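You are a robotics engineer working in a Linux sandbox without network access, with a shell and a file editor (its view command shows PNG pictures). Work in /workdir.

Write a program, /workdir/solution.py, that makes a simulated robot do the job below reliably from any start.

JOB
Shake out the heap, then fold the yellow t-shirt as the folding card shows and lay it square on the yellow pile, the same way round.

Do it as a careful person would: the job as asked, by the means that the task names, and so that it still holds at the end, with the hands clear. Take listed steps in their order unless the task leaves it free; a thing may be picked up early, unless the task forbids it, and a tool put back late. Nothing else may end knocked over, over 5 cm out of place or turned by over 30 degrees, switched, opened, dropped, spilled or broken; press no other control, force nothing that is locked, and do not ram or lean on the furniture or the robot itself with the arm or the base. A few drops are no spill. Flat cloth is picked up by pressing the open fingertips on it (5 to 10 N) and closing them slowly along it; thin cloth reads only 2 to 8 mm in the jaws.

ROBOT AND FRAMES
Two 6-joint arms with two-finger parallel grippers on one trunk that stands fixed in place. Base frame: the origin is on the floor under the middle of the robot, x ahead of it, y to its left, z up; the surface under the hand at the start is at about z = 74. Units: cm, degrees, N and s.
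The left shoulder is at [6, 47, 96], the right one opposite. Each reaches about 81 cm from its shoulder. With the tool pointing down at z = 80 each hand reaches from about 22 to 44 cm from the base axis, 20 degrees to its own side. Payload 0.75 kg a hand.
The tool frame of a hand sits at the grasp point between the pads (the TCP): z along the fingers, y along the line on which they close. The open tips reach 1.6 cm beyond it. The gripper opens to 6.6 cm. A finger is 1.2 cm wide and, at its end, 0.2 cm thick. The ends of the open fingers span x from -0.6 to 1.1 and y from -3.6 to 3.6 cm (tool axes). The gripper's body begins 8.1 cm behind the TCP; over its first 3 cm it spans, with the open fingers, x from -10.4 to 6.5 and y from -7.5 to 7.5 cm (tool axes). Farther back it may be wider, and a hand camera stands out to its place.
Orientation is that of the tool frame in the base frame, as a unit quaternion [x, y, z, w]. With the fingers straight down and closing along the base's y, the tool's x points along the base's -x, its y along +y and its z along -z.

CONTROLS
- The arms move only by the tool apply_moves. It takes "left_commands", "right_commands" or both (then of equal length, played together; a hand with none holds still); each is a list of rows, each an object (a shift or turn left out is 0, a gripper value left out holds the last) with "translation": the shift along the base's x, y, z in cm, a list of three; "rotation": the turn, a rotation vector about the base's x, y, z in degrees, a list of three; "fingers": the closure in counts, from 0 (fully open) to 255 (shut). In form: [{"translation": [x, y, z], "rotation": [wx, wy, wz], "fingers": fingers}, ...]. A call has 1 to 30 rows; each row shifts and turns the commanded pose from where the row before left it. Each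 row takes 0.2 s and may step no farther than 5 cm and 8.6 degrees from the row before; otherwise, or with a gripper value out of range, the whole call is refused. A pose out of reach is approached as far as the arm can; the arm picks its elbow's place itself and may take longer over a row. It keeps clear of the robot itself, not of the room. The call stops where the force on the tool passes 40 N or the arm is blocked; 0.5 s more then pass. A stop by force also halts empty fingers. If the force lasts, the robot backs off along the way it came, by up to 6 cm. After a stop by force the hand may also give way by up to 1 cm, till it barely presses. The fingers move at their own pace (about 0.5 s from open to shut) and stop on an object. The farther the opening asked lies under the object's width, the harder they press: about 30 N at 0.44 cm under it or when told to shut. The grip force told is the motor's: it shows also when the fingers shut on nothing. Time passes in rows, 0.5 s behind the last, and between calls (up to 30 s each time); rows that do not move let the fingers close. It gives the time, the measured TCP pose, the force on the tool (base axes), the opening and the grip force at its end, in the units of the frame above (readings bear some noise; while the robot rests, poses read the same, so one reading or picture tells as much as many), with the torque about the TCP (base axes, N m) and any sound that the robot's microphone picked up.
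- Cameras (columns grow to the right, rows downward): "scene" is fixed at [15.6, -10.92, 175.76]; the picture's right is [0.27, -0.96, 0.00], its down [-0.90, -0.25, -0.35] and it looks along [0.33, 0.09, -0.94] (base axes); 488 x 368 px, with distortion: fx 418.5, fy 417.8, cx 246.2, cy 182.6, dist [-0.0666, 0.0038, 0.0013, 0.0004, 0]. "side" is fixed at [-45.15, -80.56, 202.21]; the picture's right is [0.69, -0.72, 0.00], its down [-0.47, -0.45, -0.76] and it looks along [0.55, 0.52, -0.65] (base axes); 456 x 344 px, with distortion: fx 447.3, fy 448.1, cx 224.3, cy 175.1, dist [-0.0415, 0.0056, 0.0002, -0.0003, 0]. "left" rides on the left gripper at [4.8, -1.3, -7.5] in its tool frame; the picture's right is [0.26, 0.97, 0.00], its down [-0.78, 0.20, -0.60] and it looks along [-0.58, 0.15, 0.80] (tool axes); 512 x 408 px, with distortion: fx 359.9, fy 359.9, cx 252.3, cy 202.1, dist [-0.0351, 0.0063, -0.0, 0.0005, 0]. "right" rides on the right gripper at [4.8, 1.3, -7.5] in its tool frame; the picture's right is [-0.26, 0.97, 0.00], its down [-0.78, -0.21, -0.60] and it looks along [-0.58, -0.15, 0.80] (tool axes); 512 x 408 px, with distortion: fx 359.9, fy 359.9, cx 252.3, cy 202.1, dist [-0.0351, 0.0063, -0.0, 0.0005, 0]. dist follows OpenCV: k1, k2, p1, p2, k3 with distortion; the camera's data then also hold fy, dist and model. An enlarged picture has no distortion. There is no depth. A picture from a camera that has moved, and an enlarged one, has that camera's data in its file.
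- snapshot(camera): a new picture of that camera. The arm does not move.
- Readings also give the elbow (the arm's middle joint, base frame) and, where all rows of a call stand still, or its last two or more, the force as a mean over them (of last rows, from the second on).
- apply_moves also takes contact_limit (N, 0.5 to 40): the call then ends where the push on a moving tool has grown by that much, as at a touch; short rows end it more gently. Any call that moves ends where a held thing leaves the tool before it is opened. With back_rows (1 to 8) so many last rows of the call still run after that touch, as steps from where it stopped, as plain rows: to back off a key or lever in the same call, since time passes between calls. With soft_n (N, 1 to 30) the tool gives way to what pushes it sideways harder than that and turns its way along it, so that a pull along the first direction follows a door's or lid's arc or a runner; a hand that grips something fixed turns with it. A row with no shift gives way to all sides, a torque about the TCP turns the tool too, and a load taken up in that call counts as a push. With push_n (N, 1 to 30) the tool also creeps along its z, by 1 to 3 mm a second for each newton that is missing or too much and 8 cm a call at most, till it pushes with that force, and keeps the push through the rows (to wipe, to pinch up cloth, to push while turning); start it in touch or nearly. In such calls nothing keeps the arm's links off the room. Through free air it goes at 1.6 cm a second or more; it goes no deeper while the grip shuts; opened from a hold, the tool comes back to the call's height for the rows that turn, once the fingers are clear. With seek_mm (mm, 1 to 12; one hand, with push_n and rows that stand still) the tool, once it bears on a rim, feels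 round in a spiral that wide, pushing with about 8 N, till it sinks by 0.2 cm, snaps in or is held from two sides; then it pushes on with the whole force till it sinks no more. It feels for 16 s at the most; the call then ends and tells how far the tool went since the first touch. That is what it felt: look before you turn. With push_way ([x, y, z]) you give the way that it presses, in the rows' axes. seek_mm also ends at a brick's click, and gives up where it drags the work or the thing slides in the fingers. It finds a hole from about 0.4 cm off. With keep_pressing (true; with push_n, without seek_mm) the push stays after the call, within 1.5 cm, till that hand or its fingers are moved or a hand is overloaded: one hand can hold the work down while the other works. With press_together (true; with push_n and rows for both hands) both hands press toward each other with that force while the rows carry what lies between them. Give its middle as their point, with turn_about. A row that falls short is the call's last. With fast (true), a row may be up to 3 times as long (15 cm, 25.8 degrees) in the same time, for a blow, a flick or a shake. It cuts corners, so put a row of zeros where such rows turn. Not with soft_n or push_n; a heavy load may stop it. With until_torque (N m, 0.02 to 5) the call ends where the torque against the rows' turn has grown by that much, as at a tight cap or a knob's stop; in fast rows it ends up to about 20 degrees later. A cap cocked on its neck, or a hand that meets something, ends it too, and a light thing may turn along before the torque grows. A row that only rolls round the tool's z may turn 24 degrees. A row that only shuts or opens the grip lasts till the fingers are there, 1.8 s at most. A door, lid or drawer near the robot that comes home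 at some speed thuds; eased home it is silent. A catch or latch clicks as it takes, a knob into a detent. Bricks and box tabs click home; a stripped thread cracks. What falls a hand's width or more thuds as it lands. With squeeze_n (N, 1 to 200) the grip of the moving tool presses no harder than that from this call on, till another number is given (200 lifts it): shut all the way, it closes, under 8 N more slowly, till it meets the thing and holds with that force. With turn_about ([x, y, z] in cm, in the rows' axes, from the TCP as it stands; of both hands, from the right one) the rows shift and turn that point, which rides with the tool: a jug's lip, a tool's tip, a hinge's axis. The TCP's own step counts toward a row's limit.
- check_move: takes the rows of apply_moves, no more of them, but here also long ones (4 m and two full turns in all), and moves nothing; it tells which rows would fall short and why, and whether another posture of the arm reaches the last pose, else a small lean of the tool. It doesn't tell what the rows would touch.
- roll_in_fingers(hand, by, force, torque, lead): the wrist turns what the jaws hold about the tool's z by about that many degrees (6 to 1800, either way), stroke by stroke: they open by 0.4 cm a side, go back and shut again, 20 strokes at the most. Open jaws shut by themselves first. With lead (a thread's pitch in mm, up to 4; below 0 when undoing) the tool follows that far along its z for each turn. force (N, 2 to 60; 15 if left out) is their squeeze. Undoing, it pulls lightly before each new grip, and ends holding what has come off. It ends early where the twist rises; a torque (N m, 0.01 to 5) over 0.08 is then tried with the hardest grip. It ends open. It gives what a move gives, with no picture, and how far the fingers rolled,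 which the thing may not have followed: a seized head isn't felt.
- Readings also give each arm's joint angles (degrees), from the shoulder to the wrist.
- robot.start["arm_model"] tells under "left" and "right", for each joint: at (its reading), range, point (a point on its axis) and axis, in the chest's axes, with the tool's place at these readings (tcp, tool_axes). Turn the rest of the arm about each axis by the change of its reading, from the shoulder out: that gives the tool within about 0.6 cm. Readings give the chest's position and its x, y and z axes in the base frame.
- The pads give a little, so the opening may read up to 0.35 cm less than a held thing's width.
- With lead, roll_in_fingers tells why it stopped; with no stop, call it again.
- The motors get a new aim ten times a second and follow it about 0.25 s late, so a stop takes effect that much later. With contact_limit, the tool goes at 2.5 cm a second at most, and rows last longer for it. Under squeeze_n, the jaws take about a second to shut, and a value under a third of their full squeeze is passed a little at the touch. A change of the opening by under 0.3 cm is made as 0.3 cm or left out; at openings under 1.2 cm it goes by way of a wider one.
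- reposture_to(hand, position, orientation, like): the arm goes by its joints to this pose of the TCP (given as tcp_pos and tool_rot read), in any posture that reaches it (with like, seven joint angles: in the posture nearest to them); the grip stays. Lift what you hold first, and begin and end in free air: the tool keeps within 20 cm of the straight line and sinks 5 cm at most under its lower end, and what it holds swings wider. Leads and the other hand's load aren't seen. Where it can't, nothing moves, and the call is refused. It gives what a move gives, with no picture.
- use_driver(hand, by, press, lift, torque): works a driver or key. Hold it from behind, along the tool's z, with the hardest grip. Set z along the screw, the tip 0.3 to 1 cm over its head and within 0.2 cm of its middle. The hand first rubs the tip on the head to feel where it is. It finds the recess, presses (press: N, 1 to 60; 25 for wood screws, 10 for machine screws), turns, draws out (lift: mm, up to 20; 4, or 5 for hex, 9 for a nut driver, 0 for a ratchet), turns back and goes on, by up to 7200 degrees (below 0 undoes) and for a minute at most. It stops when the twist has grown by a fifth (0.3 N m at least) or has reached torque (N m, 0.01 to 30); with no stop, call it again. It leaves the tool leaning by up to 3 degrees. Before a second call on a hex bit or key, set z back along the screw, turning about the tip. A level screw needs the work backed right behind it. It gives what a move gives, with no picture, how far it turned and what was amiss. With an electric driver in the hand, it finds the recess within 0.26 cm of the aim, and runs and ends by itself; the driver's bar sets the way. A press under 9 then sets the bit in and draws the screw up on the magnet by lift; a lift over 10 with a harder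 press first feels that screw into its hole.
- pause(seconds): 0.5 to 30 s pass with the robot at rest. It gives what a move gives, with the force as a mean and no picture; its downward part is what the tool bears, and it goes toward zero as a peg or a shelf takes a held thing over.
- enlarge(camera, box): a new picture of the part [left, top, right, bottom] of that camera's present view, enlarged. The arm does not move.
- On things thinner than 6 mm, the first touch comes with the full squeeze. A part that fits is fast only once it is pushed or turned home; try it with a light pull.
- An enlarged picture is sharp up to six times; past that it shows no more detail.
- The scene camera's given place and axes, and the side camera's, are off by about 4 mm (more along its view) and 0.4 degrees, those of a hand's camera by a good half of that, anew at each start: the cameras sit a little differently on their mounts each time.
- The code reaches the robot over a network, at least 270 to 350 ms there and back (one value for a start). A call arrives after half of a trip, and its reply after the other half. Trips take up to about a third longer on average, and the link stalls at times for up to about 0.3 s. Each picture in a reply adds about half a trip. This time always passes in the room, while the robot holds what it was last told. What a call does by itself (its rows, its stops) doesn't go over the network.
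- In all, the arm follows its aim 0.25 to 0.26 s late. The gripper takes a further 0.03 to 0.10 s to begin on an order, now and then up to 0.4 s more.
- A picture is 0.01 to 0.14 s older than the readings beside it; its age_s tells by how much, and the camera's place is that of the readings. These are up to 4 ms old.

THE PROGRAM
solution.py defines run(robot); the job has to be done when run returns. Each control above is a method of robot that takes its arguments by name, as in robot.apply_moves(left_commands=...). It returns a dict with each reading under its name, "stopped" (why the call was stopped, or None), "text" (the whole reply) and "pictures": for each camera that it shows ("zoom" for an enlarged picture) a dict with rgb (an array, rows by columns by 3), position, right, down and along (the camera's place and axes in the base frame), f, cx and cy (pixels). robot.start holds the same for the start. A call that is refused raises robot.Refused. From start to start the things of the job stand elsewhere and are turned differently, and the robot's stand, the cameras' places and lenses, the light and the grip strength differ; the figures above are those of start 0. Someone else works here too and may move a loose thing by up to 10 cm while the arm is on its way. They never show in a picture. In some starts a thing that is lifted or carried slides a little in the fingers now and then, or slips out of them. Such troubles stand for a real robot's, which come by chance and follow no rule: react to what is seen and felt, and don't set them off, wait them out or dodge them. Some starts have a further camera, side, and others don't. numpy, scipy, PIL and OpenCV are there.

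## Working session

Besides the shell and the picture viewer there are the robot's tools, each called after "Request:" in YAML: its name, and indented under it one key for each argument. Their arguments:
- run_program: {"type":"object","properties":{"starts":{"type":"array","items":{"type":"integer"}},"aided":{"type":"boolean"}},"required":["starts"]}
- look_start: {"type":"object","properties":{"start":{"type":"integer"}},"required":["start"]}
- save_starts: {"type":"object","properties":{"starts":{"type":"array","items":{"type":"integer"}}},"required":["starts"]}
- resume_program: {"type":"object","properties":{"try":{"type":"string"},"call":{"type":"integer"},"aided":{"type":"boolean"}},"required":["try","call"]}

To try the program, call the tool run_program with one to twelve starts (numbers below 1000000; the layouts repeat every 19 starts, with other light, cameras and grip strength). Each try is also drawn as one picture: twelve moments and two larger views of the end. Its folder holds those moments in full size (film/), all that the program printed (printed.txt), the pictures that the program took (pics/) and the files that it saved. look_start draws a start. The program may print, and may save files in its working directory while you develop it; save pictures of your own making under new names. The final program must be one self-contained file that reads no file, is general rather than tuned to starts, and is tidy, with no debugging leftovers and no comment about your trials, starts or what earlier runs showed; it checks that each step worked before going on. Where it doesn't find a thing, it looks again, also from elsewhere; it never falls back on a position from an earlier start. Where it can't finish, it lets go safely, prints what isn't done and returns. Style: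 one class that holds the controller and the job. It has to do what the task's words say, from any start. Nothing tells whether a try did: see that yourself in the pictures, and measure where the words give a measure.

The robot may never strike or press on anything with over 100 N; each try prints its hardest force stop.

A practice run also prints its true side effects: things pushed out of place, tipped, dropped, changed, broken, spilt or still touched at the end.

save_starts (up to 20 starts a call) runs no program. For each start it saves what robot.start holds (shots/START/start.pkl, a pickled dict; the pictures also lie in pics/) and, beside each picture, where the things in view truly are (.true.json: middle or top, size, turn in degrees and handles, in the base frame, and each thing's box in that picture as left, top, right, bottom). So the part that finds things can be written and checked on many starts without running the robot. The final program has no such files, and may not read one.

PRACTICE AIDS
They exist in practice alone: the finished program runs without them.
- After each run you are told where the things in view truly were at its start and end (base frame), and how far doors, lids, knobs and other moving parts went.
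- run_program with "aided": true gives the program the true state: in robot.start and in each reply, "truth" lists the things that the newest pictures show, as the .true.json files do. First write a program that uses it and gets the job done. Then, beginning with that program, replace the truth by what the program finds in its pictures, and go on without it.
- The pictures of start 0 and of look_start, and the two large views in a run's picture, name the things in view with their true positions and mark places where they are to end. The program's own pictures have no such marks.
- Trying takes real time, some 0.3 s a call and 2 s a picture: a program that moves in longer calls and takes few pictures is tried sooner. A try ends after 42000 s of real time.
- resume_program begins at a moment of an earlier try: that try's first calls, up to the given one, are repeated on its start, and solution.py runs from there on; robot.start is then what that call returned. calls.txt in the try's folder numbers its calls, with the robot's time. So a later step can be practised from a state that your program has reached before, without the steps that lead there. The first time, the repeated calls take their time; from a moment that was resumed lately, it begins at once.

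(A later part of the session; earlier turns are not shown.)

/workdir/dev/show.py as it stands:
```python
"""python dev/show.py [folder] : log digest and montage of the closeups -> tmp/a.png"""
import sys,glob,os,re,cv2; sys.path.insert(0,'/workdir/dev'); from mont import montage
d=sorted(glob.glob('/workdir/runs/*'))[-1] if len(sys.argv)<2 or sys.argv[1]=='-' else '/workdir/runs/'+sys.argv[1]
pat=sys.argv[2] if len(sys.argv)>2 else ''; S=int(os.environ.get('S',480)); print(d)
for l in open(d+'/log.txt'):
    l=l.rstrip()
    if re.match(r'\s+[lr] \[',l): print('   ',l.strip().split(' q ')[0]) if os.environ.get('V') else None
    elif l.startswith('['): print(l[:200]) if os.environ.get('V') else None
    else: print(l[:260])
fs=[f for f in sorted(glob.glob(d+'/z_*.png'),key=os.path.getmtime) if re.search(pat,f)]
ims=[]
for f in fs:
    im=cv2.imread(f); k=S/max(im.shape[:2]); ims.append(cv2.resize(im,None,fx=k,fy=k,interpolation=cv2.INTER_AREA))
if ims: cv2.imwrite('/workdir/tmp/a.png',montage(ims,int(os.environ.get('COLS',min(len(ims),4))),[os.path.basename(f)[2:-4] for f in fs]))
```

Request:
resume_program:
  try: "028_start3"
  call: 123
  aided: true

```text
start 3: the program ran to its end; ended at 268 s after 16 calls; force stops 0; side effects: none; picture: runs/036_start3/film.png
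truly, at the start (base frame, cm): yellow t-shirt middle [44.9, -8.4, 77.5], its own corners (two of the hem, then the upper outer ends) [[47.4, -14.4, 74.1], [42.6, -9.3, 74.1], [45.9, 2.2, 74.1], [48.7, -5.9, 74.1]], the middle of its top edge [47.1, -6.7, 81.6], 17% lying open; folded yellow t-shirt middle [40.7, 22.7, 77.1], turned -85.0 degrees; folded yellow t-shirt middle [41.9, 23.5, 75.0], turned -87.0 degrees
truly, at the end (base frame, cm): yellow t-shirt middle [39.1, 22.6, 79.6], its own corners (two of the hem, then the upper outer ends) [[50.5, 24.7, 78.8], [51.5, 16.9, 80.1], [39.8, 24.3, 78.6], [40.3, 18.1, 79.9]], the middle of its top edge [47.8, 22.0, 78.7], 27% lying open; amethyst box middle [33.5, -62.8, 75.7], turned -85.0 degrees; malachite box middle [33.5, -52.6, 75.7], turned -96.0 degrees; brown carton left bottom flap middle [35.0, -78.5, 74.8], turned to 0.0 degrees (shut 90.0, open 0.0); pyrite box middle [42.7, -62.8, 75.7], turned -93.0 degrees; brown carton front bottom flap middle [34.6, -82.0, 74.2], turned to 0.0 degrees (shut 90.0, open 0.0); azurite box middle [42.7, -52.6, 75.7], turned -83.0 degrees; brown carton left wall middle [43.0, -78.5, 74.8], turned to 2.0 degrees (shut 90.0, open 0.0); brown carton middle [43.0, -82.0, 74.2], turned -90.0 degrees; brown carton left top flap middle [51.0, -78.5, 74.8], turned to 0.0 degrees (shut 90.0, open 0.0); brown carton back bottom flap middle [34.6, -96.0, 75.1], turned to 0.0 degrees (shut 90.0, open 0.0)
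truly, parts that move: brown carton left bottom flap turns from 90 (shut) to 0 (open) degrees: 0 at the start, 0 to 0 on the way, 0 at the end; brown carton front bottom flap turns from 90 (shut) to 0 (open) degrees: 0 at the start, 0 to 0 on the way, 0 at the end; brown carton left wall turns from 90 (shut) to 0 (open) degrees: 2 at the start, 2 to 2 on the way, 2 at the end; brown carton left top flap turns from 90 (shut) to 0 (open) degrees: 0 at the start, 0 to 0 on the way, 0 at the end; brown carton back bottom flap turns from 90 (shut) to 0 (open) degrees: 0 at the start, 0 to 0 on the way, 0 at the end
```

```bash
cd /workdir && V=1 S=500 COLS=4 python dev/show.py | grep -v "^    {" | sed 's/ *left joints allow.*//' | cut -c1-220 | tail -40
```

```text
/workdir/runs/036_start3
variant {}
  look v01_start 124 T [[37.1, -11.4, 75.3], [46.7, -12.2, 75.6], [38.0, -2.8, 75.7], [44.1, -5.9, 74.5]] neck [40.0, -13.2, 74.3] open 0.27 top 78.9 pile [39.6, 22.9, 1.0]
  ends [-12.2, 12.0]
  spots {'left': [-5.7, 6.3], 'right': [7.8, 6.3]} mid 0.8 shoulder 11.1 sides [-9.0, 10.7]
  scoop {'left': [32.7, -8.0, 74.0, 19.0, -3.9, -46.1], 'right': [46.2, -8.8, 74.0, -5.2, 6.1, 40.5]} {'left': 6.4, 'right': 6.4}
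[125] start 11r wall 7 t 245.6
    l [30.0, -9.3, 76.9, 21.3, -7.6, -46.7] err [-0.4, 0.9, -0.9] F [-0.9, 3.8, 0.0] w 6.36
    r [48.8, -12.2, 77.9, -4.9, 5.9, 39.8] err [0.6, -0.9, 0.1] F [1.4, 0.9, 0.1] w 6.46
[126] start 10r push wall 84 t 248.4
    l [32.7, -8.5, 74.9, 21.3, -7.3, -47.2] err [-1.0, -0.2, -2.4] F [-0.9, 0.1, 5.8] w 0.71
    r [46.3, -8.4, 74.4, -4.1, 6.6, 39.7] err [1.3, -1.0, -1.8] F [1.6, -1.6, 10.7] w 0.68
  widths [0.71, 0.68] {'left': [0.0, -0.4], 'right': [0.1, 0.4]}
  slant {'left': np.float64(63.70845483106672), 'right': np.float64(41.96340943669163)}
[127] start 29r wall 215 t 255.1
    l [28.0, 30.3, 100.7, 0.7, -64.6, -87.6] err [-0.3, 0.2, 0.1] F [-1.3, -1.4, -0.4] w 0.65
    r [29.3, 14.2, 98.4, -2.2, 38.3, -88.9] err [0.7, -0.4, -2.2] F [2.9, 4.7, 0.4] w 0.61
[132] start 10r wall 293 t 259.9
    l [44.9, 30.9, 82.5, 1.5, -64.3, -38.1] err [-0.5, 0.5, 0.4] F [-2.7, 0.3, 0.8] w 0.65
    r [45.2, 14.4, 81.4, 7.7, 55.9, -106.9] err [-0.4, -0.5, -0.7] F [-1.0, -0.6, 1.6] w 0.58
  at {'left': [7.8, 5.4], 'right': [-8.6, 5.5]}
[135] start 7r wall 346 t 263.3
    l [44.7, 35.8, 89.1, 0.7, -64.8, -37.6] err [-0.5, 0.1, -0.7] F [0.2, 0.0, -1.2] w 3.03
    r [44.7, 9.1, 87.3, 5.9, 52.9, -108.2] err [-0.1, -0.8, -3.1] F [0.1, 0.0, -1.3] w 2.99
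[136] start 9r wall 348 t 266.0
    l [20.0, 61.7, 104.0, -0.6, -0.9, 46.1] err [0.1, -0.2, -0.0] F [-0.8, 0.4, -0.9] w 3.03
    r [20.3, -66.0, 104.3, -0.5, 0.5, -54.2] err [0.4, -0.1, 0.3] F [-1.8, 0.5, -1.6] w 2.99
  look v02_start 137 T [[50.5, 24.7, 78.8], [51.5, 16.9, 80.1], [39.8, 24.3, 78.6], [40.3, 18.1, 79.9]] neck [47.8, 22.0, 78.7] open 0.27 top 82.7 pile [39.6, 22.9, 1.0]
{'name': 'yellow t-shirt', 'centre': [39.1, 22.6, 79.6], 'corners': [[29.2, 33.8, 79.1], [29.7, 13.0, 80.0], [51.8, 13.1, 79.6], [51.8, 31.7, 78.8]], 'top_z': 82.7, 'own_corners': [[50.5, 24.7, 78.8], [51.5, 16.9, 80.1],
== end call 139 wall 351 t 266.0
```

```bash
cd /workdir; ls; wc -l src/*.py dev/*.py; ls runs | tail -5
```

```text
__pycache__
dev
pics
runs
shots
solution.py
src
start0
tmp
   420 src/a_base.py
   712 src/b_job.py
   269 dev/_e.py
   693 dev/b_job_v2.py
    85 dev/core0.py
   137 dev/core1.py
   180 dev/core2.py
    22 dev/e1.py
    27 dev/e2.py
    14 dev/e2s.py
    82 dev/e3.py
    11 dev/e3s.py
    33 dev/e4.py
     6 dev/e4s.py
   153 dev/e5.py
     5 dev/e5s.py
    17 dev/e6.py
     9 dev/e6s.py
    29 dev/e7.py
     4 dev/e7s.py
    31 dev/e8.py
    15 dev/e8s.py
     7 dev/e9s.py
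    26 dev/geo.py
    30 dev/mock.py
    36 dev/mock2.py
    11 dev/mock3.py
    14 dev/mont.py
    10 dev/pinches.py
    31 dev/rev.py
    25 dev/see0.py
    14 dev/show.py
    15 dev/v1.py
    26 dev/v2.py
   118 dev/wrap.py
   260 dev/x.py
  3577 total
032_start3
033_start3
034_start3
035_start3
036_start3
```

View /workdir/tmp/a.png

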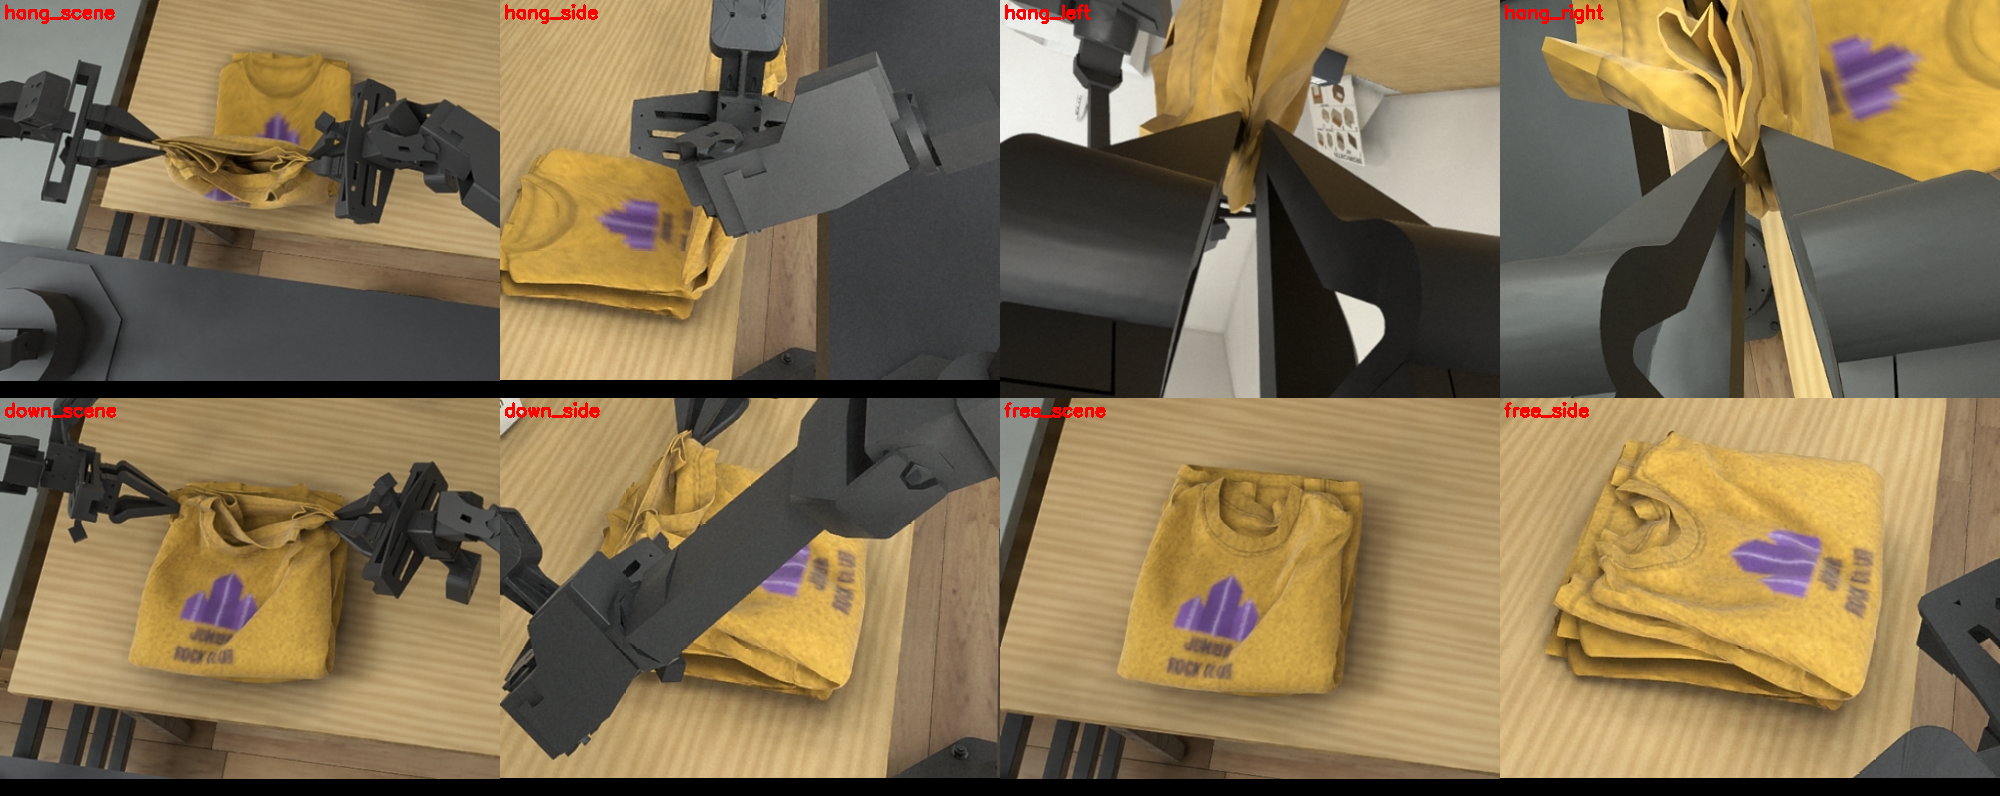

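```bash
cd /workdir; cat src/a_base.py
```

```text
"""Shake out a t-shirt, fold it as the card shows and lay it square on its pile.

Lengths are in cm and angles in degrees. A hand's pose is six numbers: the place
of its fingertips, the lean of its fingers (a vector in the table's plane) and
its twist (the bearing of the side that faces away from its camera).
"""
from contextlib import suppress
from itertools import islice, product
from types import SimpleNamespace

import cv2
import numpy as np
from scipy import ndimage
from scipy.spatial import cKDTree
from scipy.spatial.transform import Rotation
from scipy.stats import siegelslopes

HANDS = ('left', 'right')
TABLE = 74.0
UP, RISE = np.eye(3)[2], np.eye(6)[2]
ROBOT_FRONT, DECK_EDGE = 19.4, (18.0, 82.0)
SHOULDER = {'left': np.array([6.0, 47.0, 96.0]), 'right': np.array([6.0, -47.0, 96.0])}
PARKED = {'left': (20, 62, 104), 'right': (20, -66, 104)}
UPPER_ARM, FOREARM, HAND, FINGERTIP = 30.6, 30.0, 21.6, 1.6
FULL_OPENING, PLAIN_SPEED = 6.6, 4.5
FINGERS_DOWN = Rotation.from_quat([0, 1, 0, 0])
LEANS = np.array(sorted(np.arange(-60, 130.5, 0.5), key=abs))

# Likely errors: five joints of each arm, then the scene camera's place and direction.
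ERROR_SIZES = np.r_[np.radians([1.5, 1.0, 1.0, 3.5, 2.0] * 2), [0.4] * 3, np.radians([0.4] * 3)]

# The flat shirt, as (across, toward the collar) from the middle between its sleeve tips.
HALF_OUTLINE = np.array([(0, 10.6), (5.8, 12.5), (14.7, 8.8), (21, 5), (26, 0),
                         (21, -7.8), (17, -7), (16, -35), (0, -35)])
OUTLINE = np.vstack([HALF_OUTLINE, HALF_OUTLINE[-2:0:-1] * (-1, 1)])
SLEEVE_TIP, HEM_CORNER = HALF_OUTLINE[4], HALF_OUTLINE[7]

# A folded shirt, as (across, toward the collar) from its middle.
FOLDED_HALF = np.array([10.1, 12.2])
PRINT_BELOW_MIDDLE = 3.1
PILE_TOP = TABLE + 4.1

# Pictures are redrawn as top views on this grid.
PIXELS, FAR_LEFT, GRID_SHAPE = 5, np.array([90.0, 65.0]), (400, 680)


def expect(condition, complaint):
    if not condition:
        raise RuntimeError(complaint)


def norm(v):
    return np.linalg.norm(v, axis=-1)


def unit(v):
    return np.asarray(v, float) / np.maximum(norm(v), 1e-9)[..., None]


def heading(angle):
    return np.stack([np.cos(np.radians(angle)), np.sin(np.radians(angle))], -1)


def bearing(v):
    return np.degrees(np.arctan2(v[1], v[0]))


def wrap(angle, period=360):
    return (angle + period / 2) % period - period / 2


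def at(point, z):
    return np.array([point[0], point[1], z], float)


def axes(angle):
    """Rows: a shirt's across and collar directions, when its collar points along angle."""
    return np.array([heading(angle + 90), heading(angle)])


def place(local, frame):
    """From a shirt's own coordinates to the table's; frame is (x, y, collar bearing)."""
    return frame[:2] + np.asarray(local) @ axes(frame[2])


def local(points, frame):
    return (np.asarray(points)[..., :2] - frame[:2]) @ axes(frame[2]).T


# ---------------------------------------------------------------- arm geometry

def swing(lean):
    lean = np.asarray(lean, float)
    return Rotation.from_rotvec(np.stack([lean[..., 1], -lean[..., 0], 0 * lean[..., 0]], -1), degrees=True)


def lean_of(direction):
    return unit(direction[:2]) * np.degrees(np.arctan2(norm(direction[:2]), -direction[2]))


def orientation(pose):
    return swing(pose[3:5]) * Rotation.from_euler('z', pose[5], degrees=True) * FINGERS_DOWN


def outward(hand, point):
    return bearing(np.asarray(point)[:2] - SHOULDER[hand][:2])


def limbs(hand, tip, direction):
    """The wrist as seen from the shoulder, and the forearm's direction."""
    wrist = tip - HAND * direction - SHOULDER[hand]
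    span = norm(wrist)
    bend = np.arccos(np.clip((FOREARM ** 2 + span ** 2 - UPPER_ARM ** 2) / (2 * FOREARM * span), -1, 1))
    pitch = (np.arctan2(wrist[..., 2], norm(wrist[..., :2])) - bend)[..., None]
    return wrist, np.concatenate([unit(wrist[..., :2]) * np.cos(pitch), np.sin(pitch)], -1)


def arm_can(hand, tip, leans, stretch=57.5):
    """For each lean: the arm reaches tip, and its wrist stays bent downward."""
    direction = swing(leans).apply(-UP)
    wrist, forearm = limbs(hand, tip, direction)
    straight = (direction * forearm).sum(-1)
    downward = (np.cross(forearm, direction) * np.cross(UP, wrist)).sum(-1) > 0
    return ((norm(wrist) <= stretch) & (norm(wrist[..., :2]) > 14) & downward
            & (straight < np.cos(np.radians(15))) & (straight > -0.4))


def within_reach(hand, pose):
    """The nearest pose that the arm can take: leaning first, and only then falling short."""
    pose = np.array(pose, float)
    for _ in range(200):
        away = pose[:3] - SHOULDER[hand]
        leans = pose[3:5] + LEANS[:, None] * unit(away[:2])
        for stretch in (57.5, 58.2, 58.8):
            possible = arm_can(hand, pose[:3], leans, stretch)
            if possible.any():
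                pose[3:5] = leans[possible.argmax()]
                return pose
        pose[:2] -= 0.25 * unit(away[:2]) * np.sign(norm(away) - 45)
    return pose


def bulk(hand, pose):
    """Balls that enclose a gripper and its forearm: their middles and radii."""
    rotation = orientation(pose)
    wrist, forearm = limbs(hand, pose[:3], rotation.apply(UP))
    gripper = pose[:3] + rotation.apply([(0, 0, -11), (0, 0, -16), (-8, 0, -11.5)])
    middles = np.vstack([gripper, SHOULDER[hand] + wrist - np.array([[0], [8], [16]]) * forearm])
    return middles, np.array([6.3, 6.3, 3.2, 5, 4.5, 4.5])


def off_deck(pose):
    """How far a gripper stays from the deck that carries the arms."""
    parts = pose[:3] + orientation(pose).apply([(-8, 0, -11.5), (5, 0, -9.5), (0, 5, -11.2), (0, -5, -11.2), (0, 0, -18)])
    return (norm(np.maximum(parts[:, ::2] - DECK_EDGE, 0)) - (3.2, 2, 3.2, 3.2, 5)).min()


def clearance(one, other):
    return (norm(one[0][:, None] - other[0]) - one[1][:, None] - other[1]).min()


def kept_apart(poses):
    """Poses for both hands, with the grippers leaning away from each other as far as is needed."""
    poses = {hand: within_reach(hand, pose) for hand, pose in poses.items()}
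    for _ in range(20):
        left, right = (bulk(hand, poses[hand]) for hand in HANDS)
        if clearance(left, right) > 1.2:
            break
        apart = unit((left[0][0] - right[0][0])[:2]) + (0, 1)
        for hand, sign in zip(HANDS, (-1, 1)):
            leaned = within_reach(hand, poses[hand] + np.r_[0, 0, 0, 2 * sign * apart, 0])
            if off_deck(leaned) > 1:
                poses[hand] = leaned
    return poses


def resampled(route, where, marks=None):
    marks = np.linspace(0, 1, len(route)) if marks is None else marks
    return np.stack([np.interp(where, marks, column) for column in np.transpose(route)], -1)


def arc(start, end, height):
    """Poses from start to end along half an ellipse."""
    angle = np.linspace(0, np.pi, 13)[1:, None]
    return start + (end - start) * (1 - np.cos(angle)) / 2 + np.sin(angle) * height * RISE


def error_terms(hand, tip, direction, camera):
    """How errors of the arms' joints and of the camera's mount shift a hand in the picture, and turn it."""
    wrist, forearm = limbs(hand, tip, direction)
    level = unit(np.cross(UP, wrist))
    joint_axes = np.array([UP, level, level, forearm, unit(np.cross(forearm, direction))])
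    pivots = SHOULDER[hand] + np.array([0 * UP, 0 * UP, wrist - FOREARM * forearm, wrist, wrist])
    own = slice(5 * HANDS.index(hand), 5 * HANDS.index(hand) + 5)
    shift, turn = np.zeros((2, 3, len(ERROR_SIZES)))
    shift[:, own], turn[:, own] = np.cross(joint_axes, tip - pivots).T, joint_axes.T
    ray = tip - camera
    shift[:, 10:] = np.hstack([np.eye(3), np.cross(np.eye(3), ray).T])
    return shift[:2] - np.outer(ray[:2] / ray[2], shift[2]), turn


def fit_errors(terms, measured):
    """The most plausible errors that explain the measurements; stray ones count for little."""
    terms, measured = np.array(terms) * ERROR_SIZES / 0.12, np.array(measured) / 0.12
    weight = np.ones(len(measured))
    for _ in range(10):
        errors = np.linalg.solve(terms.T * weight @ terms + np.eye(len(ERROR_SIZES)), terms.T * weight @ measured)
        weight = 1 / (1 + ((terms @ errors - measured) / 2) ** 2)
    return errors * ERROR_SIZES


# ---------------------------------------------------------------- pictures

def to_cell(points):
    return ((FAR_LEFT - np.asarray(points)[..., :2]) * PIXELS)[..., ::-1]


def from_cell(cells):
    return FAR_LEFT - np.asarray(cells)[..., ::-1] / PIXELS


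GRID = from_cell(np.stack(np.meshgrid(np.arange(GRID_SHAPE[1]), np.arange(GRID_SHAPE[0])), -1))


def sample(image, points):
    cells = np.moveaxis(to_cell(points)[..., ::-1], -1, 0)
    return ndimage.map_coordinates(image.astype(np.float32), cells.reshape(2, -1), order=1).reshape(cells.shape[1:])


def disc(radius):
    size = 2 * round(radius * PIXELS) + 1
    return cv2.getStructuringElement(cv2.MORPH_ELLIPSE, (size, size))


def grow(mask, radius):
    return cv2.dilate(mask.astype(np.uint8), disc(radius)) > 0


def shrink(mask, radius):
    return cv2.erode(mask.astype(np.uint8), disc(radius)) > 0


def depth_in(mask):
    """Distance from the mask's border: positive inside it, negative outside."""
    inside, outside = (cv2.distanceTransform(m.astype(np.uint8), cv2.DIST_L2, 5) for m in (mask, ~mask))
    return (inside - outside - np.where(mask, 0.5, -0.5)) / PIXELS


def largest(mask):
    labels, count = ndimage.label(mask)
    return labels == 1 + np.bincount(labels.ravel())[1:].argmax() if count else mask


def border(mask):
    return mask & ~ndimage.binary_erosion(mask)


def project(picture, points):
    offset = np.asarray(points, float) - picture['position']
    x, y = (offset @ picture[axis] / (offset @ picture['along']) for axis in ('right', 'down'))
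    if picture.get('dist') is not None:
        k1, k2, p1, p2, k3 = picture['dist']
        r2 = x * x + y * y
        gain = 1 + k1 * r2 + k2 * r2 ** 2 + k3 * r2 ** 3
        x, y = (x * gain + 2 * p1 * x * y + p2 * (r2 + 2 * x * x),
                y * gain + p1 * (r2 + 2 * y * y) + 2 * p2 * x * y)
    return np.stack([picture['f'] * x + picture['cx'], picture.get('fy', picture['f']) * y + picture['cy']], -1)


def wood_tint(green, tint, seen):
    """The table's tint at each brightness: it fades where sunlight nearly blinds the camera."""
    even = ndimage.maximum_filter(green, 7) - ndimage.minimum_filter(green, 7) < 0.13 * green
    plain = seen & even & (green > 60)
    counts = np.histogram2d(green[plain], tint[plain], [np.arange(0, 261, 4), np.arange(0.1, 0.581, 0.01)])[0]
    counts = ndimage.gaussian_filter(counts, (0.7, 1.2))
    first, commonest = np.unravel_index(counts.argmax(), counts.shape)
    ridge = np.zeros(len(counts))
    for levels in (range(first, len(counts)), range(first, -1, -1)):
        index = commonest
        for level in levels:
            lowest = max(index - 4, 0)
            near = counts[level, lowest:index + 4]
            if near.max() > 4:
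                index = lowest + near.argmax()
            ridge[level] = 0.105 + 0.01 * index
    return np.interp(green, np.arange(2, 260, 4), ndimage.gaussian_filter1d(ridge, 1))


def top_view(picture, z=TABLE + 0.4):
    """The picture as seen from straight above at height z, sorted by colour."""
    points = np.dstack([GRID, np.full(GRID_SHAPE, z)])
    pixels = project(picture, points).astype(np.float32)
    ahead = unit(points - picture['position']) @ picture['along'] > 0.6
    seen = ahead & ((pixels > 1) & (pixels < np.array(picture['rgb'].shape[1::-1]) - 2)).all(-1)
    rgb = cv2.remap(picture['rgb'], pixels[..., 0], pixels[..., 1], cv2.INTER_LINEAR, borderMode=cv2.BORDER_REPLICATE)
    red, green, blue = np.moveaxis(cv2.GaussianBlur(rgb.astype(np.float32), (0, 0), 0.9) + 2, -1, 0)
    tint = np.log(green / blue)
    excess = tint - wood_tint(green, tint, seen)
    white = max(np.percentile(green[seen], 99.9), 215)
    warm = seen & (red > 0.97 * green)
    yellow = warm & (green > 30) & (excess > np.clip(0.0033 * (white - green), 0.035, 0.19))
    wood = warm & ~yellow & (green > 45) & (excess > -0.13) & (tint > 0.14)
    purple = seen & (tint < -0.12) & (red > 1.1 * green)
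    return SimpleNamespace(rgb=rgb, green=green, seen=seen, yellow=yellow, wood=wood, purple=purple)


def find_fingertips(picture, tip, rotation):
    """Where an enlarged picture shows the end of the shut fingers, at the height of tip."""
    red, _, blue = np.moveaxis(cv2.GaussianBlur(picture['rgb'].astype(np.float32), (0, 0), 1.5) + 2, -1, 0)
    warmth, background = np.log(red / blue), np.percentile(red, 70)
    darkest = red <= np.percentile(red, 5)
    grey = (abs(warmth - np.median(warmth[darkest]) - 0.05) < 0.3) & (red < 0.72 * background)
    pixels = np.argwhere(largest(ndimage.binary_opening(grey, iterations=2)))[:, ::-1]
    if len(pixels) < 200:
        return None
    origin, behind, beside = project(picture, [tip, tip - rotation.apply(UP), tip + rotation.apply([1, 0, 0])])
    basis = np.array([origin - behind, beside - origin])
    along, across = np.linalg.solve(basis.T, (pixels - origin).T)
    end = np.sort(along)[-10]
    across = across[abs(along - end + 0.5) < 0.08]
    if len(across) < 5 or not 1.05 < np.ptp(across) < 2.0:
        return None
    u, v = origin + np.array([end, (across.min() + across.max()) / 2 + 0.1]) @ basis
    ray = (np.array(picture['along']) + np.array(picture['right']) * (u - picture['cx']) / picture['f']
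           + np.array(picture['down']) * (v - picture['cy']) / picture['f'])
    found = picture['position'] + ray * (tip[2] - picture['position'][2]) / ray[2]
    return found[:2] if norm(found - tip) < 4.5 else None


def find_front_edge(view):
    """The table's front edge, as its distance from the robot and the bearing of its normal.

    It is the clearest straight change of colour between the robot and the cloth.
    """
    red, green, blue = np.moveaxis(np.log(view.rgb + 4.0), -1, 0)
    cloth = largest(shrink(view.yellow, 1))
    angles, distances, along = np.arange(-54.0, 55.0), np.arange(16, 48, 0.25), np.arange(-50.0, 50.0)
    lines = np.array([distances[:, None, None] * heading(a) + along[:, None] * heading(a + 90) for a in angles])
    wood = sample(view.wood & shrink(view.seen, 1.5) & ~grow(cloth, 2), lines)[:, 8:] > 0.5
    change = 0
    for shade, step in ((green, 0.3), (red - green, 0.05), (green - blue, 0.2)):
        values = sample(shade, lines)
        change += (np.clip((values[:, 6:-2] - values[:, 2:-6]) / step, -1, 1) * wood).sum(-1) ** 2
    distances = distances[4:-4]
    possible = (distances > ROBOT_FRONT) & (distances < (GRID[cloth] @ heading(angles).T).min(0, initial=40)[:, None])
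    score = change * distances * possible * (change == ndimage.maximum_filter(change, (5, 9)))
    row, column = np.unravel_index(score.argmax(), score.shape)
    return distances[column], angles[row]


def find_folded(view, near=None):
    """The frame of the folded shirt whose print shows in a view at its height, or None."""
    cloth = ndimage.binary_fill_holes(view.yellow | view.purple)
    evidence = ndimage.gaussian_filter(cloth.astype(np.float32) - (~cloth & view.wood), 1.5)
    steps = np.linspace(-1, 1, 13)[:, None]
    sides = [(steps * (0, 8) + (9.8 * sign, 0), (sign, 0)) for sign in (1, -1)]
    sides += [(steps * (7.5, 0) + (0, 11.6 * sign - 0.3), (0, sign)) for sign in (1, -1)]
    rim, away = np.vstack([p for p, _ in sides]), np.repeat([d for _, d in sides], len(steps), 0)
    offsets = np.linspace(0.3, 2.1, 7)[:, None, None] * away
    labels, count = ndimage.label(view.purple & cloth)
    best, best_score = None, 0.45
    for label in range(1, count + 1):
        spot = GRID[labels == label]
        if not 18 < len(spot) / PIXELS ** 2 < 42 or (near is not None and norm(spot.mean(0) - near[:2]) > 20):
            continue
        frames = np.array([np.r_[spot.mean(0) + PRINT_BELOW_MIDDLE * heading(a), a] for a in np.arange(-180, 180, 0.5)])
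        contrast = sample(evidence, np.array([[place(rim - offsets, f), place(rim + offsets, f)] for f in frames]))
        score = ndimage.gaussian_filter1d((contrast[:, 0] - contrast[:, 1]).mean((1, 2)) / 2, 3, mode='wrap')
        if score.max() > best_score:
            best, best_score = frames[score.argmax()], score.max()
    return best


def register(points, outline, frame, hold_turn=0.0):
    """Fit a frame so that the points lie on the outline. Returns it and the points' distances."""
    tree, frame = cKDTree(outline), np.array(frame, float)
    for scale in np.geomspace(4, 0.7, 60):
        own = local(points, frame)
        distance, nearest = tree.query(own)
        weight = 1 / (1 + (distance / scale) ** 2)
        weight /= weight.sum()
        here, there = own - weight @ own, outline[nearest] - weight @ outline[nearest]
        turn = np.arctan2(weight @ (here[:, 0] * there[:, 1] - here[:, 1] * there[:, 0]),
                          weight @ (here * there).sum(-1) + hold_turn)
        middle = place(weight @ own, frame)
        frame[2] += np.degrees(turn)
        frame[:2] = middle - (weight @ outline[nearest]) @ axes(frame[2])
    return frame, distance


def traced(polygon, step=0.2):
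    """Points all along a closed polygon."""
    return np.vstack([np.linspace(a, b, int(norm(b - a) / step) + 1, endpoint=False)
                      for a, b in zip(polygon, np.roll(polygon, -1, 0))])


def furthest(points, direction):
    """The corner of a set of points that lies furthest in a direction."""
    reach = points @ unit(direction)
    return points[reach > reach.max() - 0.25].mean(0)


def loose_corner(shirt):
    """The far corner of the part that sticks out furthest from the body of the cloth."""
    radius = min(5.0, 0.8 * depth_in(shirt).max())
    body = largest(grow(shrink(shirt, radius), radius))
    length = -depth_in(body) * shirt
    end = GRID.reshape(-1, 2)[length.argmax()]
    part = shirt & (length > 0.4 * length.max()) & (norm(GRID - end) < 9)
    return furthest(GRID[part], unit(end - GRID[body].mean(0)) + (0.9, 0))


def half_spans(frame):
    """How far a folded shirt reaches from its middle along the table's x and y."""
    return FOLDED_HALF @ abs(axes(frame[2]))


def after_push(frame, way, length, turn):
    """Where a folded shirt gets to if it is pushed along the bearing way while it turns steadily."""
    return frame + np.r_[length * heading(way + turn / 2), turn]
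```

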